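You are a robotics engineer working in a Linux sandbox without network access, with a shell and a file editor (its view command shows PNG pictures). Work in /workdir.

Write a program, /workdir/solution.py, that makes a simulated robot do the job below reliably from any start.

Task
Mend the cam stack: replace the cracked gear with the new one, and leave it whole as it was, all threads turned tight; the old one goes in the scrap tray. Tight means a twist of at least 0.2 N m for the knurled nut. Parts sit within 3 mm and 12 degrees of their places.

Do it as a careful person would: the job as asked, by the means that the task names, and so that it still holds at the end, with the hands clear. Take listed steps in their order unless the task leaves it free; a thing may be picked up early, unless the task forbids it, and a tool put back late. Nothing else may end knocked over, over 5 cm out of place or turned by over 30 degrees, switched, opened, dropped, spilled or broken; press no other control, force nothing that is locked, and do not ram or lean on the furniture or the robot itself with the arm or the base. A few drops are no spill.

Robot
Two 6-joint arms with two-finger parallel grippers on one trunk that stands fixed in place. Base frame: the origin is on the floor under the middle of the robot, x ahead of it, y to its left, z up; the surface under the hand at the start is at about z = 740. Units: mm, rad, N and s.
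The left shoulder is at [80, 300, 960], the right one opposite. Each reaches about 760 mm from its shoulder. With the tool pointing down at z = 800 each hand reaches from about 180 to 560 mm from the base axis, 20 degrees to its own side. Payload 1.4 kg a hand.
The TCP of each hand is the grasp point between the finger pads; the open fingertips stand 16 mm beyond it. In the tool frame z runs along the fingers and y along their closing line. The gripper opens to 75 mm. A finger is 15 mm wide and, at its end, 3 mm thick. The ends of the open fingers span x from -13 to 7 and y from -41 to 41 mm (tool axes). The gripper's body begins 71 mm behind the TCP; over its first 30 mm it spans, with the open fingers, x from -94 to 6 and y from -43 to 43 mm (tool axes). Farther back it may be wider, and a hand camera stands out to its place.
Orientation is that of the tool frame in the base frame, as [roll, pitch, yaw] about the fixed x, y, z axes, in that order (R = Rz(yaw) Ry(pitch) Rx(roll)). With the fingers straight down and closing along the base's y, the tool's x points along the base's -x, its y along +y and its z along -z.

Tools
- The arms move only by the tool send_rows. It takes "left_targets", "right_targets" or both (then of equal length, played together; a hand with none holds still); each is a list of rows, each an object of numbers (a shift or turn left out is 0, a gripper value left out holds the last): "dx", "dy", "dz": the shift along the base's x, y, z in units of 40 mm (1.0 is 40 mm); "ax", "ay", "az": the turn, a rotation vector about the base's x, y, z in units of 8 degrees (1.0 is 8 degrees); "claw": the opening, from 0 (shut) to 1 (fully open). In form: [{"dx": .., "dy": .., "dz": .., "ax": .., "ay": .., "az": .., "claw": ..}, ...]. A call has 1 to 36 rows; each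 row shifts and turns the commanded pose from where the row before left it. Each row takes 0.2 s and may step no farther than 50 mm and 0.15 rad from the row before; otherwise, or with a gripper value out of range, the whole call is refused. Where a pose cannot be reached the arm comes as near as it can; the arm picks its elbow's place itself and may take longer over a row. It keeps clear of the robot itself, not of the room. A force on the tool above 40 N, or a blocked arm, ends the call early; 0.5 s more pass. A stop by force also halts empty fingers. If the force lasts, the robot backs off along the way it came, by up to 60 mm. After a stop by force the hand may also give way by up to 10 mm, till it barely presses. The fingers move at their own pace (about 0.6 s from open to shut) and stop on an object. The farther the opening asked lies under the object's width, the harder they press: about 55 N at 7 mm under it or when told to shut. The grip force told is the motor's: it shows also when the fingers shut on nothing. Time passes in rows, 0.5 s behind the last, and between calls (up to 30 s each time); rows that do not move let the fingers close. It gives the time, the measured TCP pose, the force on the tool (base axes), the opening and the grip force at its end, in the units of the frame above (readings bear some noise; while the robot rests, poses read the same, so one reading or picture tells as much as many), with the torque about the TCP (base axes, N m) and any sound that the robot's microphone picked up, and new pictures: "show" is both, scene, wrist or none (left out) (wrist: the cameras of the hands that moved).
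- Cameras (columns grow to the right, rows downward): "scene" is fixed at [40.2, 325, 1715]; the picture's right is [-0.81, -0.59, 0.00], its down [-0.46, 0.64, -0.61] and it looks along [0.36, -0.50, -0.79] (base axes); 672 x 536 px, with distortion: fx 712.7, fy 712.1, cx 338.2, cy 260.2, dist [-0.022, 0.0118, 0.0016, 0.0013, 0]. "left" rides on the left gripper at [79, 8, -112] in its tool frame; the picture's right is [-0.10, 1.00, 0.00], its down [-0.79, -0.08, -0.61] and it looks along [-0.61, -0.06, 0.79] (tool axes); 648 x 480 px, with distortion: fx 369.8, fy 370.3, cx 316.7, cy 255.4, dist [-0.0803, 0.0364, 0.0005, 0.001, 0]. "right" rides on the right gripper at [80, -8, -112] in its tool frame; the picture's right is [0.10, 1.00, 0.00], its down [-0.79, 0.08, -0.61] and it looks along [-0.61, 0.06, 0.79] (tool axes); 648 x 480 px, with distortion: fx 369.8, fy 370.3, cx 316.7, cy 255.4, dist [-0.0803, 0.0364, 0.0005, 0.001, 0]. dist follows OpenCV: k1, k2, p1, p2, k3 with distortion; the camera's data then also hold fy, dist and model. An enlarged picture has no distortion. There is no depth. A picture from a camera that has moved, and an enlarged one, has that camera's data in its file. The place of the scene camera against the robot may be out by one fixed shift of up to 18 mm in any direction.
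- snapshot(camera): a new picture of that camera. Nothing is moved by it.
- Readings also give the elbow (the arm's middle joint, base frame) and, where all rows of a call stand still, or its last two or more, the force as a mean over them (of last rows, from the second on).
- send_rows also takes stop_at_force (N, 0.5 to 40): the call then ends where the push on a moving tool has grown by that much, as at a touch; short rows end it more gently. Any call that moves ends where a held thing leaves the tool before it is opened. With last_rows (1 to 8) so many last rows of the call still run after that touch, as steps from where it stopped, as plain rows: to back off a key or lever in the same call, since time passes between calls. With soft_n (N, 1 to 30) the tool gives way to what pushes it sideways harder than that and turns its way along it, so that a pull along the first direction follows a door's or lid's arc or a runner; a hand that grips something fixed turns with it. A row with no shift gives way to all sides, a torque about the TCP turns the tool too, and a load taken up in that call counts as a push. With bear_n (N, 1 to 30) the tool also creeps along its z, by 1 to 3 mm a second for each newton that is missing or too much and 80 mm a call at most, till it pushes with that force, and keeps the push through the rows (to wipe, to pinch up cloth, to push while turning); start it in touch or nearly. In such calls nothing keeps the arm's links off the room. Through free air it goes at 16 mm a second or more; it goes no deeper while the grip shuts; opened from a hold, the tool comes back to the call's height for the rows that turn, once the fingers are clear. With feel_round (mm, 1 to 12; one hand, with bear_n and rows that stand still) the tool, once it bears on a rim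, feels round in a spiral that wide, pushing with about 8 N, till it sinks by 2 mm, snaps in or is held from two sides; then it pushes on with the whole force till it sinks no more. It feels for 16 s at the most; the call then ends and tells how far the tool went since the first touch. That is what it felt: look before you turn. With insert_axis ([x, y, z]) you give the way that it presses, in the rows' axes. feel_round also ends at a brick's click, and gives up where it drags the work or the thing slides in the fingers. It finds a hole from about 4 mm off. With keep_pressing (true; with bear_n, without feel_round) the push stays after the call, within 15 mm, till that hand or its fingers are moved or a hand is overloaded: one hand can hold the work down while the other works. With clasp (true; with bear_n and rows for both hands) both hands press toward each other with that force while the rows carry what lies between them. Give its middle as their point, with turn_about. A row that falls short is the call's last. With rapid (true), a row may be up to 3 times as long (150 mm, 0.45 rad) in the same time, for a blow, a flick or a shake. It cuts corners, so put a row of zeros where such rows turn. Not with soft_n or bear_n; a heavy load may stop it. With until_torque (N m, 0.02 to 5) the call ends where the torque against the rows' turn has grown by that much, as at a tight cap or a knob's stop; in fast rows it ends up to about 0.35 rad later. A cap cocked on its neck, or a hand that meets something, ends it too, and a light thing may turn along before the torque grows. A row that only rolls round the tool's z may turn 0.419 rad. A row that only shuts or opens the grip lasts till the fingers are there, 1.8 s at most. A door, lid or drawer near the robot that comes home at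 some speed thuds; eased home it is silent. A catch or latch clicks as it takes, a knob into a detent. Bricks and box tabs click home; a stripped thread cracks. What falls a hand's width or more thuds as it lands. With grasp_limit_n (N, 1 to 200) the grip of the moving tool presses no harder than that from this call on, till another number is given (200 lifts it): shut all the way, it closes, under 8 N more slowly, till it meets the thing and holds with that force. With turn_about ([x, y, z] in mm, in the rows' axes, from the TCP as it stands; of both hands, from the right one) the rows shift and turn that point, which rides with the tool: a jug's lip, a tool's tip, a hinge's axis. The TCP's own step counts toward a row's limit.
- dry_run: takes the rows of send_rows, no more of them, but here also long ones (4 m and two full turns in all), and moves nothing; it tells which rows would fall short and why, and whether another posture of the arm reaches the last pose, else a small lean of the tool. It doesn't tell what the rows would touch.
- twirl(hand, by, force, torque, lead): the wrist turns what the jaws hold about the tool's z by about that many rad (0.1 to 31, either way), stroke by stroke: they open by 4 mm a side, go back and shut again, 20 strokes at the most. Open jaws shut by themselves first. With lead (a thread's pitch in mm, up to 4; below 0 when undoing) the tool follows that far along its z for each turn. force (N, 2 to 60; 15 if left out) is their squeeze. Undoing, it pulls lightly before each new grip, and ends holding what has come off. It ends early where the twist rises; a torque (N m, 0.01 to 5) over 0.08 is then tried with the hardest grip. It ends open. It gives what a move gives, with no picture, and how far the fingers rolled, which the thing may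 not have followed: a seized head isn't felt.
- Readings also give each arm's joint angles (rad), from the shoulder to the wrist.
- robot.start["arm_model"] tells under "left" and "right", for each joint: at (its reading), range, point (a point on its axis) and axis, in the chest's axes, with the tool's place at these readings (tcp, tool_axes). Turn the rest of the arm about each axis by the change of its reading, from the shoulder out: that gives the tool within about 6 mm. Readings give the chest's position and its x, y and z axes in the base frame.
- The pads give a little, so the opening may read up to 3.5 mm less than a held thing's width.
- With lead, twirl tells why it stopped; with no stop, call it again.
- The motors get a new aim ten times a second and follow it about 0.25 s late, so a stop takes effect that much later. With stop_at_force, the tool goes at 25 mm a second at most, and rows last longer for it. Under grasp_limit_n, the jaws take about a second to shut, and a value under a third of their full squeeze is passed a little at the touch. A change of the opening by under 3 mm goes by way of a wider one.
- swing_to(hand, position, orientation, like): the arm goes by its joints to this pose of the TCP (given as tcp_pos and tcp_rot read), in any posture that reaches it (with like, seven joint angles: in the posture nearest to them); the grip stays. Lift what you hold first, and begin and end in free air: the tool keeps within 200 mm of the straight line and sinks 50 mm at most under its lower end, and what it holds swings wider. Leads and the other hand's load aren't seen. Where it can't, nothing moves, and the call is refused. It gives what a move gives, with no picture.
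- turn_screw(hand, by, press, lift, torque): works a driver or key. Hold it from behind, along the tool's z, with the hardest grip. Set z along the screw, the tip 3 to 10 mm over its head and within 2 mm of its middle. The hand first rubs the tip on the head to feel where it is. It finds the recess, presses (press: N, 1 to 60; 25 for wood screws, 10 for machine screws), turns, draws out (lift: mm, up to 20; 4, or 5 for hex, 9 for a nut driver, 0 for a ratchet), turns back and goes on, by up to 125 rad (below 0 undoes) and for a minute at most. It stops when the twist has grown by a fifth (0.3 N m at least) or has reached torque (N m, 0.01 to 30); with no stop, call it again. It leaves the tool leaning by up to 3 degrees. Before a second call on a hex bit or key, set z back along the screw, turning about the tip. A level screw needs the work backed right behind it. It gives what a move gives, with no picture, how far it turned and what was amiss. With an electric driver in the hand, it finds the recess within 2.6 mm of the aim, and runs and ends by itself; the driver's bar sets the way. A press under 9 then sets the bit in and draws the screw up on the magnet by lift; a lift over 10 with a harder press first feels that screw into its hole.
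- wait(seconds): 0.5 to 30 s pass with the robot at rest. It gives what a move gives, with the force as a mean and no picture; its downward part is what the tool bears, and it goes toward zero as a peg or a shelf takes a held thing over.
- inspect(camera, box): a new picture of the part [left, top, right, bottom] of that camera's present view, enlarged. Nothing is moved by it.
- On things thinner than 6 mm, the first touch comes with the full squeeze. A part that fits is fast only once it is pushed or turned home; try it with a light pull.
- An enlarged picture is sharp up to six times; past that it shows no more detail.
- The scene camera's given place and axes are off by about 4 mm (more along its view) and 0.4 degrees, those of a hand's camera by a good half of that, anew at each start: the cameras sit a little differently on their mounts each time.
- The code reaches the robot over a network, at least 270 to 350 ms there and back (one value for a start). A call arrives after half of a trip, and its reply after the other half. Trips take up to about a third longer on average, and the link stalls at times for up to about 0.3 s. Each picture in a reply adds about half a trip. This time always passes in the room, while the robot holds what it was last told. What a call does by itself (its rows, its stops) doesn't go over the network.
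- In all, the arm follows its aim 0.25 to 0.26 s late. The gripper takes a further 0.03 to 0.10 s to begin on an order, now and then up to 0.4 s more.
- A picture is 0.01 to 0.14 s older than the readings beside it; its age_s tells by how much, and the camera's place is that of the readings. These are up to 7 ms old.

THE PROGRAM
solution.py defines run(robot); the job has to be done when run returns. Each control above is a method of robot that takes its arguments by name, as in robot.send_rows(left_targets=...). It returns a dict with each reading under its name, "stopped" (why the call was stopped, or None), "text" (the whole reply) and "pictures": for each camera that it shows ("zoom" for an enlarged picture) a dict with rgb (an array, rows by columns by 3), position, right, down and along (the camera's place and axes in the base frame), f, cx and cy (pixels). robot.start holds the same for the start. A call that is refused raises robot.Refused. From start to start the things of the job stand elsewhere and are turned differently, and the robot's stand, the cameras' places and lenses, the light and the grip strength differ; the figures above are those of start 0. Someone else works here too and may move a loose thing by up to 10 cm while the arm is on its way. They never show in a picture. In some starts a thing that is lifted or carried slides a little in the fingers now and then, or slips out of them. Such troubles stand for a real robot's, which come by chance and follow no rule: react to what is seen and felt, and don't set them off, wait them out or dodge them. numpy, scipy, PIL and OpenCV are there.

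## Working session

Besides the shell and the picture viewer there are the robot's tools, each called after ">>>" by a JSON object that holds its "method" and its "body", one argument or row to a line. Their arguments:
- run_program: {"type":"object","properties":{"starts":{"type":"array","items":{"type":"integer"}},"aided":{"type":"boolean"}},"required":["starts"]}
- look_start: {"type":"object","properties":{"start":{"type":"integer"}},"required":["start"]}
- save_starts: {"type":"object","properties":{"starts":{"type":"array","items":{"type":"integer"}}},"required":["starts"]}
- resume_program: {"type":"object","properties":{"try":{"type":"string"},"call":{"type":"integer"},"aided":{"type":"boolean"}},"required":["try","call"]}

Start 0 reads:
time: 0.0
left_tcp_pos: [306.2, 300.1, 1031.6]
left_tcp_rot: [3.137, 0.002, 3.135]
left_ft_force: [0.6, -0.1, -0.6]
left_torque: [-0.01, -0.01, 0.01]
left_finger_gap: 74.7
left_grip_force: 0.0
left_joint angles: [0.003, 0.086, 0.0, 1.531, 1.524, 1.576, -0.003]
left_elbow: [104.2, 297.3, 1223.4]
right_tcp_pos: [268.8, -198.3, 1032.3]
right_tcp_rot: [3.136, 0.004, -3.141]
right_ft_force: [0.0, 0.4, -0.7]
right_torque: [-0.03, 0.01, 0.0]
right_finger_gap: 74.8
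right_grip_force: 0.0
right_joint angles: [0.38, 0.014, 0.0, 1.602, 1.52, 1.567, 0.379]
right_elbow: [82.1, -292.1, 1224.8]
chest position: [0.3, 0.0, 960.1]
chest axes: [[1.0, 0.0, 0.0], [0.0, 1.0, 0.0], [0.0, 0.0, 1.0]]
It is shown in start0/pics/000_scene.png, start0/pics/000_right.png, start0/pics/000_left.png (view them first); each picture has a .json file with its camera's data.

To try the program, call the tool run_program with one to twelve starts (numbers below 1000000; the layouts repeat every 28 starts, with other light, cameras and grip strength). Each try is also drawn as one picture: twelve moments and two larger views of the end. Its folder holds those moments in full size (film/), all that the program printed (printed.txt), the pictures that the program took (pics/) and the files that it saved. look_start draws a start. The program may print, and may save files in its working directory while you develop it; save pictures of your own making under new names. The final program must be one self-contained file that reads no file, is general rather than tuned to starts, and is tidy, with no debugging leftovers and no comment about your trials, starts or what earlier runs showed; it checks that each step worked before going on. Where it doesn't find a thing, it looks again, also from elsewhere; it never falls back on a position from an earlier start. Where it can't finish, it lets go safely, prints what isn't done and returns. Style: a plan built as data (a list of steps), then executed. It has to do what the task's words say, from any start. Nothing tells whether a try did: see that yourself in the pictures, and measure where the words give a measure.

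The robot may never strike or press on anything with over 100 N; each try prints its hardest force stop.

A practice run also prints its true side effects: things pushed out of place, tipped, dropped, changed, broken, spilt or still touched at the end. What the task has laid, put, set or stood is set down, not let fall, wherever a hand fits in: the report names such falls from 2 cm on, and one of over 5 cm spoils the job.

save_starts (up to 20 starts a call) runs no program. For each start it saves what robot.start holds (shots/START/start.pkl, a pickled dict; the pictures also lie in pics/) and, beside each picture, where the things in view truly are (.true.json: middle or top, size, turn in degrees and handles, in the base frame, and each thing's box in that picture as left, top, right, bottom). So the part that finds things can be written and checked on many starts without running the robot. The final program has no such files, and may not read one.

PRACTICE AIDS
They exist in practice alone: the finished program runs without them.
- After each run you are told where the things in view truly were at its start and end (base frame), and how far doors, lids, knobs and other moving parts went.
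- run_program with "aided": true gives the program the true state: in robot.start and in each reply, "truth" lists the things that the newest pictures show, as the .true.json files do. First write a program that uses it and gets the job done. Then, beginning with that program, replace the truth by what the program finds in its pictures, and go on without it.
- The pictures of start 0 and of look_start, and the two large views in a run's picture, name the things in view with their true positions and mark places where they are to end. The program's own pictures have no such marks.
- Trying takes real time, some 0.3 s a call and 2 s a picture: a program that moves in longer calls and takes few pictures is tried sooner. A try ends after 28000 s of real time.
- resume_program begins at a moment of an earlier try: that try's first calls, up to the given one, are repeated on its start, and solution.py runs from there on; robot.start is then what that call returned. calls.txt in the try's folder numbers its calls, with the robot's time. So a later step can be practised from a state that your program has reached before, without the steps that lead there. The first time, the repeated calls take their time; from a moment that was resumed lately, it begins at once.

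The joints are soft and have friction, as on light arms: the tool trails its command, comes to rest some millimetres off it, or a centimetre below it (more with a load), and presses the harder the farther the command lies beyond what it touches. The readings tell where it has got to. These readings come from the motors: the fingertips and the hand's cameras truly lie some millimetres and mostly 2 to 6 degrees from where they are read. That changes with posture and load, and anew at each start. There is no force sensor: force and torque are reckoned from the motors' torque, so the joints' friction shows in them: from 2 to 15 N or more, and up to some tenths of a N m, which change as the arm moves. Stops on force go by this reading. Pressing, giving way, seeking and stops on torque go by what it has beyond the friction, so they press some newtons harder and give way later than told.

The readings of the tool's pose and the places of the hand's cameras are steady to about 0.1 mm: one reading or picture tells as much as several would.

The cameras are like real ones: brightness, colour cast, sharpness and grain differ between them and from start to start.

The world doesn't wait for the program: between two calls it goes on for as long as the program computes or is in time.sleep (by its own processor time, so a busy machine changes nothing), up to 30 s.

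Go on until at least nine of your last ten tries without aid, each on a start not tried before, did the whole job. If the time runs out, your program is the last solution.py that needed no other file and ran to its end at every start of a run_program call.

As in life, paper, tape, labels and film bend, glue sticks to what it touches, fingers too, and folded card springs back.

```bash
cd /workdir; ls -laR . | head -50; for f in start0/pics/*.json; do echo $f; cat $f; echo; done; nproc; free -g; python3 -c "import cv2, scipy, numpy; print(cv2.__version__, scipy.__version__, numpy.__version__)"
```

```text
.:
total 16
drwxr-xr-x  4 agent agent 4096 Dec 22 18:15 .
drwxr-xr-x 22 root  root  4096 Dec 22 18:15 ..
drwxr-xr-x  2 agent agent 4096 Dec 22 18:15 pics
drwxr-xr-x  3 agent agent 4096 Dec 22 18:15 start0

./pics:
total 8
drwxr-xr-x 2 agent agent 4096 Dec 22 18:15 .
drwxr-xr-x 4 agent agent 4096 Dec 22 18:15 ..

./start0:
total 12
drwxr-xr-x 3 agent agent 4096 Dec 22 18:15 .
drwxr-xr-x 4 agent agent 4096 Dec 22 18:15 ..
drwxr-xr-x 2 agent agent 4096 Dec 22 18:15 pics

./start0/pics:
total 1216
drwxr-xr-x 2 agent agent   4096 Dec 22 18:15 .
drwxr-xr-x 3 agent agent   4096 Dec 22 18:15 ..
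-rw-r--r-- 1 agent agent    273 Jan  1  1970 000_left.json
-rw-r--r-- 1 agent agent 407612 Jan  1  1970 000_left.png
-rw-r--r-- 1 agent agent    273 Jan  1  1970 000_right.json
-rw-r--r-- 1 agent agent 359532 Jan  1  1970 000_right.png
-rw-r--r-- 1 agent agent    271 Jan  1  1970 000_scene.json
-rw-r--r-- 1 agent agent 454645 Jan  1  1970 000_scene.png
start0/pics/000_left.json
{"position": [228.0, 307.7, 1142.9], "right": [0.1049, 0.9944, 0.0043], "down": [0.7864, -0.0856, 0.6118], "along": [0.6089, -0.0608, -0.791], "f": 369.8, "cx": 316.7, "cy": 255.4, "fy": 370.3, "dist": [-0.0803, 0.0364, 0.0005, 0.001, 0], "model": "radial", "age_s": 0.033}
start0/pics/000_right.json
{"position": [189.2, -206.7, 1144.0], "right": [-0.0986, 0.9952, 0.0045], "down": [0.7859, 0.0751, 0.6138], "along": [0.6105, 0.064, -0.7895], "f": 369.8, "cx": 316.7, "cy": 255.4, "fy": 370.3, "dist": [-0.0803, 0.0364, 0.0005, 0.001, 0], "model": "radial", "age_s": 0.047}
start0/pics/000_scene.json
{"position": [40.2, 325.0, 1715.0], "right": [-0.8085, -0.5886, 0.0], "down": [-0.4648, 0.6384, -0.6135], "along": [0.3611, -0.496, -0.7897], "f": 712.7, "cx": 338.2, "cy": 260.2, "fy": 712.1, "dist": [-0.022, 0.0118, 0.0016, 0.0013, 0], "model": "radial", "age_s": 0.04}
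2
               total        used        free      shared  buff/cache   available
Mem:               3           0           3           0           0           3
Swap:              0           0           0
4.12.0 1.16.1 2.3.5
```

View /workdir/start0/pics/000_scene.png

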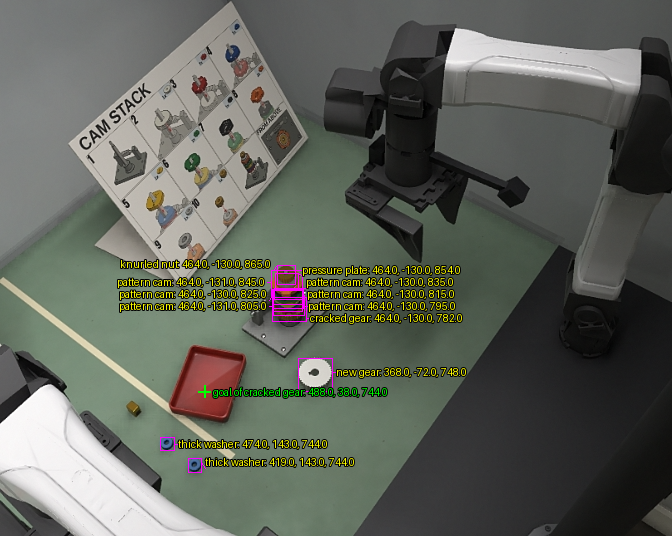

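View /workdir/start0/pics/000_right.png

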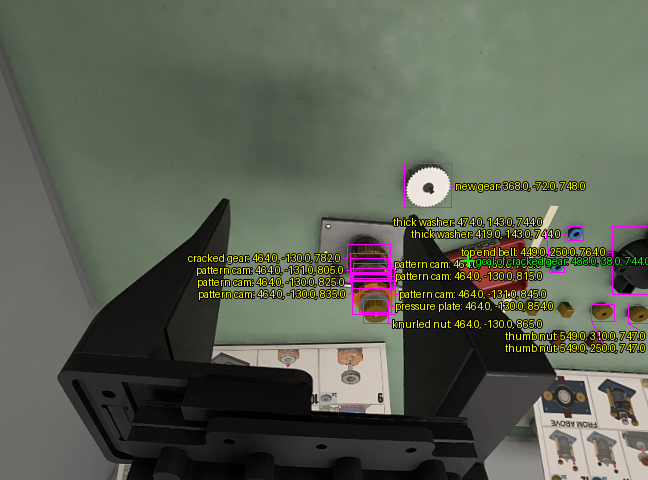

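View /workdir/start0/pics/000_left.png

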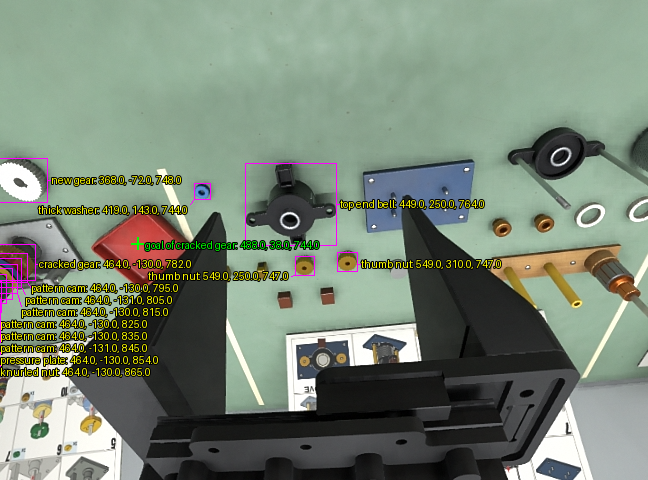

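>>> {"method": "save_starts", "body": {
  "starts": [0,1,2,3,4,5,6,7,8,9,10,11,12,13]
}}

```text
shots/0: start.pkl, pics/000_scene.true.json, pics/000_right.true.json, pics/000_left.true.json
shots/1: start.pkl, pics/000_scene.true.json, pics/000_right.true.json, pics/000_left.true.json
shots/2: start.pkl, pics/000_scene.true.json, pics/000_right.true.json, pics/000_left.true.json
shots/3: start.pkl, pics/000_scene.true.json, pics/000_right.true.json, pics/000_left.true.json
shots/4: start.pkl, pics/000_scene.true.json, pics/000_right.true.json, pics/000_left.true.json
shots/5: start.pkl, pics/000_scene.true.json, pics/000_right.true.json, pics/000_left.true.json
shots/6: start.pkl, pics/000_scene.true.json, pics/000_right.true.json, pics/000_left.true.json
shots/7: start.pkl, pics/000_scene.true.json, pics/000_right.true.json, pics/000_left.true.json
shots/8: start.pkl, pics/000_scene.true.json, pics/000_right.true.json, pics/000_left.true.json
shots/9: start.pkl, pics/000_scene.true.json, pics/000_right.true.json, pics/000_left.true.json
shots/10: start.pkl, pics/000_scene.true.json, pics/000_right.true.json, pics/000_left.true.json
shots/11: start.pkl, pics/000_scene.true.json, pics/000_right.true.json, pics/000_left.true.json
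shots/12: start.pkl, pics/000_scene.true.json, pics/000_right.true.json, pics/000_left.true.json
shots/13: start.pkl, pics/000_scene.true.json, pics/000_right.true.json, pics/000_left.true.json
```

>>> {"method": "save_starts", "body": {
  "starts": [14,15,16,17,18,19,20,21,22,23,24,25,26,27]
}}

```text
shots/14: start.pkl, pics/000_scene.true.json, pics/000_right.true.json, pics/000_left.true.json
shots/15: start.pkl, pics/000_scene.true.json, pics/000_right.true.json, pics/000_left.true.json
shots/16: start.pkl, pics/000_scene.true.json, pics/000_right.true.json, pics/000_left.true.json
shots/17: start.pkl, pics/000_scene.true.json, pics/000_right.true.json, pics/000_left.true.json
shots/18: start.pkl, pics/000_scene.true.json, pics/000_right.true.json, pics/000_left.true.json
shots/19: start.pkl, pics/000_scene.true.json, pics/000_right.true.json, pics/000_left.true.json
shots/20: start.pkl, pics/000_scene.true.json, pics/000_right.true.json, pics/000_left.true.json
shots/21: start.pkl, pics/000_scene.true.json, pics/000_right.true.json, pics/000_left.true.json
shots/22: start.pkl, pics/000_scene.true.json, pics/000_right.true.json, pics/000_left.true.json
shots/23: start.pkl, pics/000_scene.true.json, pics/000_right.true.json, pics/000_left.true.json
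shots/24: start.pkl, pics/000_scene.true.json, pics/000_right.true.json, pics/000_left.true.json
shots/25: start.pkl, pics/000_scene.true.json, pics/000_right.true.json, pics/000_left.true.json
shots/26: start.pkl, pics/000_scene.true.json, pics/000_right.true.json, pics/000_left.true.json
shots/27: start.pkl, pics/000_scene.true.json, pics/000_right.true.json, pics/000_left.true.json
```

```bash
cd /workdir; ls -R shots/0; for f in shots/0/pics/*.true.json; do echo $f; cat $f; echo; done; python3 -c "
import pickle
d=pickle.load(open('shots/0/start.pkl','rb'))
for k,v in d.items():
    if k=='pictures':
        for c,p in v.items(): print(c,{a:(b if a!='rgb' else b.shape) for a,b in p.items()})
    else: print(k,':',v)
"
```

```text
shots/0:
pics
start.pkl

shots/0/pics:
000_left.json
000_left.png
000_left.true.json
000_right.json
000_right.png
000_right.true.json
000_scene.json
000_scene.png
000_scene.true.json
shots/0/pics/000_left.true.json
{"time_s": 0.0, "things": [{"name": "new gear", "centre": [368.0, -72.0, 748.0], "size": [52.0, 52.0, 16.0], "yaw": 138.0, "tilt": 0, "foot_top_z": [740.0, 756.0], "box": [-4, 158, 47, 202]}, {"name": "pattern cam", "centre": [464.0, -130.0, 795.0], "size": [47.0, 48.0, 10.0], "yaw": -90.0, "tilt": 0, "foot_top_z": [790.0, 800.0], "box": [-17, 253, 27, 282]}, {"name": "pattern cam", "centre": [464.0, -131.0, 805.0], "size": [45.0, 46.0, 10.0], "yaw": -90.0, "tilt": 0, "foot_top_z": [800.0, 810.0], "box": [-18, 258, 21, 287]}, {"name": "pattern cam", "centre": [464.0, -130.0, 815.0], "size": [43.0, 43.0, 10.0], "yaw": -90.0, "tilt": 0, "foot_top_z": [810.0, 820.0], "box": [-26, 264, 17, 293]}, {"name": "pattern cam", "centre": [464.0, -130.0, 825.0], "size": [48.0, 48.0, 10.0], "yaw": -90.0, "tilt": 0, "foot_top_z": [820.0, 830.0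], "box": [-28, 268, 12, 299]}, {"name": "pattern cam", "centre": [464.0, -130.0, 835.0], "size": [48.0, 43.0, 10.0], "yaw": -90.0, "tilt": 0, "foot_top_z": [830.0, 840.0], "box": [-28, 274, 6, 303]}, {"name": "pattern cam", "centre": [464.0, -131.0, 845.0], "size": [46.0, 48.0, 10.0], "yaw": -90.0, "tilt": 0, "foot_top_z": [840.0, 850.0], "box": [-28, 281, 1, 312]}, {"name": "pressure plate", "centre": [464.0, -130.0, 854.0], "size": [34.0, 34.0, 8.0], "yaw": -90.0, "tilt": 0, "foot_top_z": [850.0, 858.0], "box": [-28, 289, -9, 313]}, {"name": "knurled nut", "centre": [464.0, -130.0, 865.0], "size": [26.0, 26.0, 15.0], "yaw": -90.0, "tilt": 0, "foot_top_z": [857.0, 872.0], "box": [-28, 300, -20, 319]}, {"name": "cracked gear", "centre": [464.0, -130.0, 782.0], "size": [52.0, 52.0, 16.0], "yaw": -90.0, "tilt": 0, "foot_top_z": [774.0, 790.0], "box": [-14, 244, 35, 280]}, {"name": "scrap", "top": [488.0, 38.0, 744.0], "size": [104.0, 84.0], "yaw": -65.0}, {"name": "top end bell", "centre": [449.0, 250.0, 764.0], "size": [108.0, 105.0, 49.0], "yaw": -90.0, "tilt": 0, "foot_top_z": [740.0, 789.0], "box": [245, 163, 336, 245]}, {"name": "thick washer", "centre": [419.0, 143.0, 744.0], "size": [18.0, 18.0, 8.0], "yaw": -90.0, "tilt": 0, "foot_top_z": [740.0, 748.0], "box": [194, 183, 210, 199]}, {"name": "thick washer", "centre": [474.0, 143.0, 744.0], "size": [18.0, 18.0, 8.0], "yaw": -90.0, "tilt": 0, "foot_top_z": [740.0, 748.0]}, {"name": "thumb nut", "centre": [549.0, 310.0, 747.0], "size": [26.0, 26.0, 15.0], "yaw": -90.0, "tilt": 0, "foot_top_z": [740.0, 755.0], "box": [337, 252, 357, 271]}, {"name": "thumb nut", "centre": [549.0, 250.0, 747.0], "size": [26.0, 26.0, 15.0], "yaw": -90.0, "tilt": 0, "foot_top_z": [740.0, 755.0], "box": [295, 256, 314, 275]}]}
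shots/0/pics/000_right.true.json
{"time_s": 0.0, "things": [{"name": "new gear", "centre": [368.0, -72.0, 748.0], "size": [52.0, 52.0, 16.0], "yaw": 138.0, "tilt": 0, "foot_top_z": [740.0, 756.0], "box": [404, 163, 451, 207]}, {"name": "pattern cam", "centre": [464.0, -130.0, 795.0], "size": [47.0, 48.0, 10.0], "yaw": -90.0, "tilt": 0, "foot_top_z": [790.0, 800.0], "box": [350, 253, 390, 272]}, {"name": "pattern cam", "centre": [464.0, -131.0, 805.0], "size": [45.0, 46.0, 10.0], "yaw": -90.0, "tilt": 0, "foot_top_z": [800.0, 810.0], "box": [350, 258, 388, 281]}, {"name": "pattern cam", "centre": [464.0, -130.0, 815.0], "size": [43.0, 43.0, 10.0], "yaw": -90.0, "tilt": 0, "foot_top_z": [810.0, 820.0], "box": [353, 263, 391, 278]}, {"name": "pattern cam", "centre": [464.0, -130.0, 825.0], "size": [48.0, 48.0, 10.0], "yaw": -90.0, "tilt": 0, "foot_top_z": [820.0, 830.0], "box": [351, 268, 394, 288]}, {"name": "pattern cam", "centre": [464.0, -130.0, 835.0], "size": [48.0, 43.0, 10.0], "yaw": -90.0, "tilt": 0, "foot_top_z": [830.0, 840.0], "box": [352, 274, 390, 293]}, {"name": "pattern cam", "centre": [464.0, -131.0, 845.0], "size": [46.0, 48.0, 10.0], "yaw": -90.0, "tilt": 0, "foot_top_z": [840.0, 850.0], "box": [352, 280, 395, 314]}, {"name": "pressure plate", "centre": [464.0, -130.0, 854.0], "size": [34.0, 34.0, 8.0], "yaw": -90.0, "tilt": 0, "foot_top_z": [850.0, 858.0], "box": [359, 288, 391, 312]}, {"name": "knurled nut", "centre": [464.0, -130.0, 865.0], "size": [26.0, 26.0, 15.0], "yaw": -90.0, "tilt": 0, "foot_top_z": [857.0, 872.0], "box": [363, 299, 388, 323]}, {"name": "cracked gear", "centre": [464.0, -130.0, 782.0], "size": [52.0, 52.0, 16.0], "yaw": -90.0, "tilt": 0, "foot_top_z": [774.0, 790.0], "box": [347, 244, 390, 273]}, {"name": "scrap", "top": [488.0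, 38.0, 744.0], "size": [104.0, 84.0], "yaw": -65.0}, {"name": "top end bell", "centre": [449.0, 250.0, 764.0], "size": [108.0, 105.0, 49.0], "yaw": -90.0, "tilt": 0, "foot_top_z": [740.0, 789.0], "box": [612, 226, 664, 294]}, {"name": "thick washer", "centre": [419.0, 143.0, 744.0], "size": [18.0, 18.0, 8.0], "yaw": -90.0, "tilt": 0, "foot_top_z": [740.0, 748.0], "box": [567, 226, 583, 240]}, {"name": "thick washer", "centre": [474.0, 143.0, 744.0], "size": [18.0, 18.0, 8.0], "yaw": -90.0, "tilt": 0, "foot_top_z": [740.0, 748.0], "box": [549, 260, 564, 272]}, {"name": "thumb nut", "centre": [549.0, 310.0, 747.0], "size": [26.0, 26.0, 15.0], "yaw": -90.0, "tilt": 0, "foot_top_z": [740.0, 755.0], "box": [628, 305, 651, 323]}, {"name": "thumb nut", "centre": [549.0, 250.0, 747.0], "size": [26.0, 26.0, 15.0], "yaw": -90.0, "tilt": 0, "foot_top_z": [740.0, 755.0], "box": [591, 304, 614, 321]}]}
shots/0/pics/000_scene.true.json
{"time_s": 0.0, "things": [{"name": "new gear", "centre": [368.0, -72.0, 748.0], "size": [52.0, 52.0, 16.0], "yaw": 138.0, "tilt": 0, "foot_top_z": [740.0, 756.0], "box": [298, 358, 332, 391]}, {"name": "pattern cam", "centre": [464.0, -130.0, 795.0], "size": [47.0, 48.0, 10.0], "yaw": -90.0, "tilt": 0, "foot_top_z": [790.0, 800.0], "box": [273, 297, 304, 315]}, {"name": "pattern cam", "centre": [464.0, -131.0, 805.0], "size": [45.0, 46.0, 10.0], "yaw": -90.0, "tilt": 0, "foot_top_z": [800.0, 810.0], "box": [273, 299, 302, 311]}, {"name": "pattern cam", "centre": [464.0, -130.0, 815.0], "size": [43.0, 43.0, 10.0], "yaw": -90.0, "tilt": 0, "foot_top_z": [810.0, 820.0], "box": [272, 289, 303, 308]}, {"name": "pattern cam", "centre": [464.0, -130.0, 825.0], "size": [48.0, 48.0, 10.0], "yaw": -90.0, "tilt": 0, "foot_top_z": [820.0, 830.0], "box": [273, 290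, 303, 304]}, {"name": "pattern cam", "centre": [464.0, -130.0, 835.0], "size": [48.0, 43.0, 10.0], "yaw": -90.0, "tilt": 0, "foot_top_z": [830.0, 840.0], "box": [274, 288, 302, 299]}, {"name": "pattern cam", "centre": [464.0, -131.0, 845.0], "size": [46.0, 48.0, 10.0], "yaw": -90.0, "tilt": 0, "foot_top_z": [840.0, 850.0], "box": [271, 270, 302, 297]}, {"name": "pressure plate", "centre": [464.0, -130.0, 854.0], "size": [34.0, 34.0, 8.0], "yaw": -90.0, "tilt": 0, "foot_top_z": [850.0, 858.0], "box": [275, 273, 298, 290]}, {"name": "knurled nut", "centre": [464.0, -130.0, 865.0], "size": [26.0, 26.0, 15.0], "yaw": -90.0, "tilt": 0, "foot_top_z": [857.0, 872.0], "box": [277, 265, 295, 284]}, {"name": "cracked gear", "centre": [464.0, -130.0, 782.0], "size": [52.0, 52.0, 16.0], "yaw": -90.0, "tilt": 0, "foot_top_z": [774.0, 790.0], "box": [272, 297, 306, 321]}, {"name": "scrap", "top": [488.0, 38.0, 744.0], "size": [104.0, 84.0], "yaw": -65.0}, {"name": "top end bell", "centre": [449.0, 250.0, 764.0], "size": [108.0, 105.0, 49.0], "yaw": -90.0, "tilt": 0, "foot_top_z": [740.0, 789.0]}, {"name": "thick washer", "centre": [419.0, 143.0, 744.0], "size": [18.0, 18.0, 8.0], "yaw": -90.0, "tilt": 0, "foot_top_z": [740.0, 748.0], "box": [188, 458, 201, 472]}, {"name": "thick washer", "centre": [474.0, 143.0, 744.0], "size": [18.0, 18.0, 8.0], "yaw": -90.0, "tilt": 0, "foot_top_z": [740.0, 748.0], "box": [160, 437, 174, 450]}, {"name": "thumb nut", "centre": [549.0, 310.0, 747.0], "size": [26.0, 26.0, 15.0], "yaw": -90.0, "tilt": 0, "foot_top_z": [740.0, 755.0]}, {"name": "thumb nut", "centre": [549.0, 250.0, 747.0], "size": [26.0, 26.0, 15.0], "yaw": -90.0, "tilt": 0, "foot_top_z": [740.0, 755.0]}]}
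stopped : None
text : time: 0.0
left_tcp_pos: [306.2, 300.1, 1031.6]
left_tcp_rot: [3.137, 0.002, 3.135]
left_ft_force: [0.6, -0.1, -0.6]
left_torque: [-0.01, -0.01, 0.01]
left_finger_gap: 74.7
left_grip_force: 0.0
left_joint angles: [0.003, 0.086, 0.0, 1.531, 1.524, 1.576, -0.003]
left_elbow: [104.2, 297.3, 1223.4]
right_tcp_pos: [268.8, -198.3, 1032.3]
right_tcp_rot: [3.136, 0.004, -3.141]
right_ft_force: [0.0, 0.4, -0.7]
right_torque: [-0.03, 0.01, 0.0]
right_finger_gap: 74.8
right_grip_force: 0.0
right_joint angles: [0.38, 0.014, 0.0, 1.602, 1.52, 1.567, 0.379]
right_elbow: [82.1, -292.1, 1224.8]
chest position: [0.3, 0.0, 960.1]
chest axes: [[1.0, 0.0, 0.0], [0.0, 1.0, 0.0], [0.0, 0.0, 1.0]]
time : 0.0
left_tcp_pos : [306.2, 300.1, 1031.6]
left_tcp_rot : [3.137, 0.002, 3.135]
left_ft_force : [0.6, -0.1, -0.6]
left_torque : [-0.01, -0.01, 0.01]
left_finger_gap : 74.7
left_grip_force : 0.0
left_joint angles : [0.003, 0.086, 0.0, 1.531, 1.524, 1.576, -0.003]
left_elbow : [104.2, 297.3, 1223.4]
right_tcp_pos : [268.8, -198.3, 1032.3]
right_tcp_rot : [3.136, 0.004, -3.141]
right_ft_force : [0.0, 0.4, -0.7]
right_torque : [-0.03, 0.01, 0.0]
right_finger_gap : 74.8
right_grip_force : 0.0
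right_joint angles : [0.38, 0.014, 0.0, 1.602, 1.52, 1.567, 0.379]
right_elbow : [82.1, -292.1, 1224.8]
chest position : [0.3, 0.0, 960.1]
chest axes : [[1.0, 0.0, 0.0], [0.0, 1.0, 0.0], [0.0, 0.0, 1.0]]
scene {'position': array([  40.2,  325. , 1715. ]), 'right': array([-0.8085, -0.5886,  0.    ]), 'down': array([-0.4648,  0.6384, -0.6135]), 'along': array([ 0.3611, -0.496 , -0.7897]), 'f': 712.7, 'cx': 338.2, 'cy': 260.2, 'fy': 712.1, 'dist': array([-0.022 ,  0.0118,  0.0016,  0.0013,  0.    ]), 'model': 'radial', 'age_s': 0.04, 'rgb': (536, 672, 3)}
right {'position': array([ 189.2, -206.7, 1144. ]), 'right': array([-0.0986,  0.9952,  0.0045]), 'down': array([0.7859, 0.0751, 0.6138]), 'along': array([ 0.6105,  0.064 , -0.7895]), 'f': 369.8, 'cx': 316.7, 'cy': 255.4, 'fy': 370.3, 'dist': array([-0.0803,  0.0364,  0.0005,  0.001 ,  0.    ]), 'model': 'radial', 'age_s': 0.047, 'rgb': (480, 648, 3)}
left {'position': array([ 228. ,  307.7, 1142.9]), 'right': array([0.1049, 0.9944, 0.0043]), 'down': array([ 0.7864, -0.0856,  0.6118]), 'along': array([ 0.6089, -0.0608, -0.791 ]), 'f': 369.8, 'cx': 316.7, 'cy': 255.4, 'fy': 370.3, 'dist': array([-0.0803,  0.0364,  0.0005,  0.001 ,  0.    ]), 'model': 'radial', 'age_s': 0.033, 'rgb': (480, 648, 3)}
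arm_model : {'left': {'at': [0.00419, 0.08482, 0.0, 1.53118, 1.52437, 1.57603, -0.00349], 'range': [[-2.58309, 3.01942], [-1.53589, 2.05949], [0.0, 0.0], [0.03491, 3.05433], [-1.53589, 1.53589], [0.03491, 3.10669], [-2.05949, 2.05949]], 'point': [[60.0, 300.0, -40.9], [80.0, 299.9, 0.0], [80.0, 299.9, 0.0], [102.3, 299.8, 263.1], [349.8, 298.8, 311.9], [389.4, 298.6, 238.0], [350.0, 299.0, 202.6]], 'axis': [[0.0, 0.0, -1.0], [0.0041, 1.0, 0.0], [0.0, 0.0, 0.0], [0.0041, 1.0, 0.0], [0.0041, 1.0, 0.0], [1.0, -0.0041, 0.0013], [-0.0013, -0.0052, 1.0]], 'slides': [False, False, False, False, False, False, False], 'tcp': [306.1, 300.0, 71.6], 'tool_axes': [[-1.0, 0.0077, -0.0013], [0.0077, 1.0, 0.0052], [0.0013, 0.0052, -1.0]]}, 'right': {'at': [0.37978, 0.01396, 0.0, 1.60186, 1.52071, 1.56678, 0.37909], 'range': [[-2.58309, 3.01942], [-1.53589, 2.05949], [0.0, 0.0], [0.03491, 3.05433], [-1.53589, 1.53589], [0.03491, 3.10669], [-2.05949, 2.05949]], 'point': [[60.0, -300.0, -40.9], [78.6, -292.6, 0.0], [78.6, -292.6, 0.0], [82.0, -291.2, 264.0], [311.8, -199.5, 312.9], [348.9, -184.7, 239.1], [312.3, -199.1, 203.6]], 'axis': [[0.0, 0.0, 1.0], [-0.3707, 0.9287, 0.0], [0.0, 0.0, 0.0], [-0.3707, 0.9287, 0.0], [-0.3707, 0.9287, 0.0], [-0.9287, -0.3707, -0.0049], [0.0031, 0.0056, -1.0]], 'slides': [False, False, False, False, False, False, False], 'tcp': [268.7, -198.4, 72.4], 'tool_axes': [[-1.0, -0.0007, -0.0031], [-0.0007, 1.0, 0.0056], [0.0031, 0.0056, -1.0]]}}
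```

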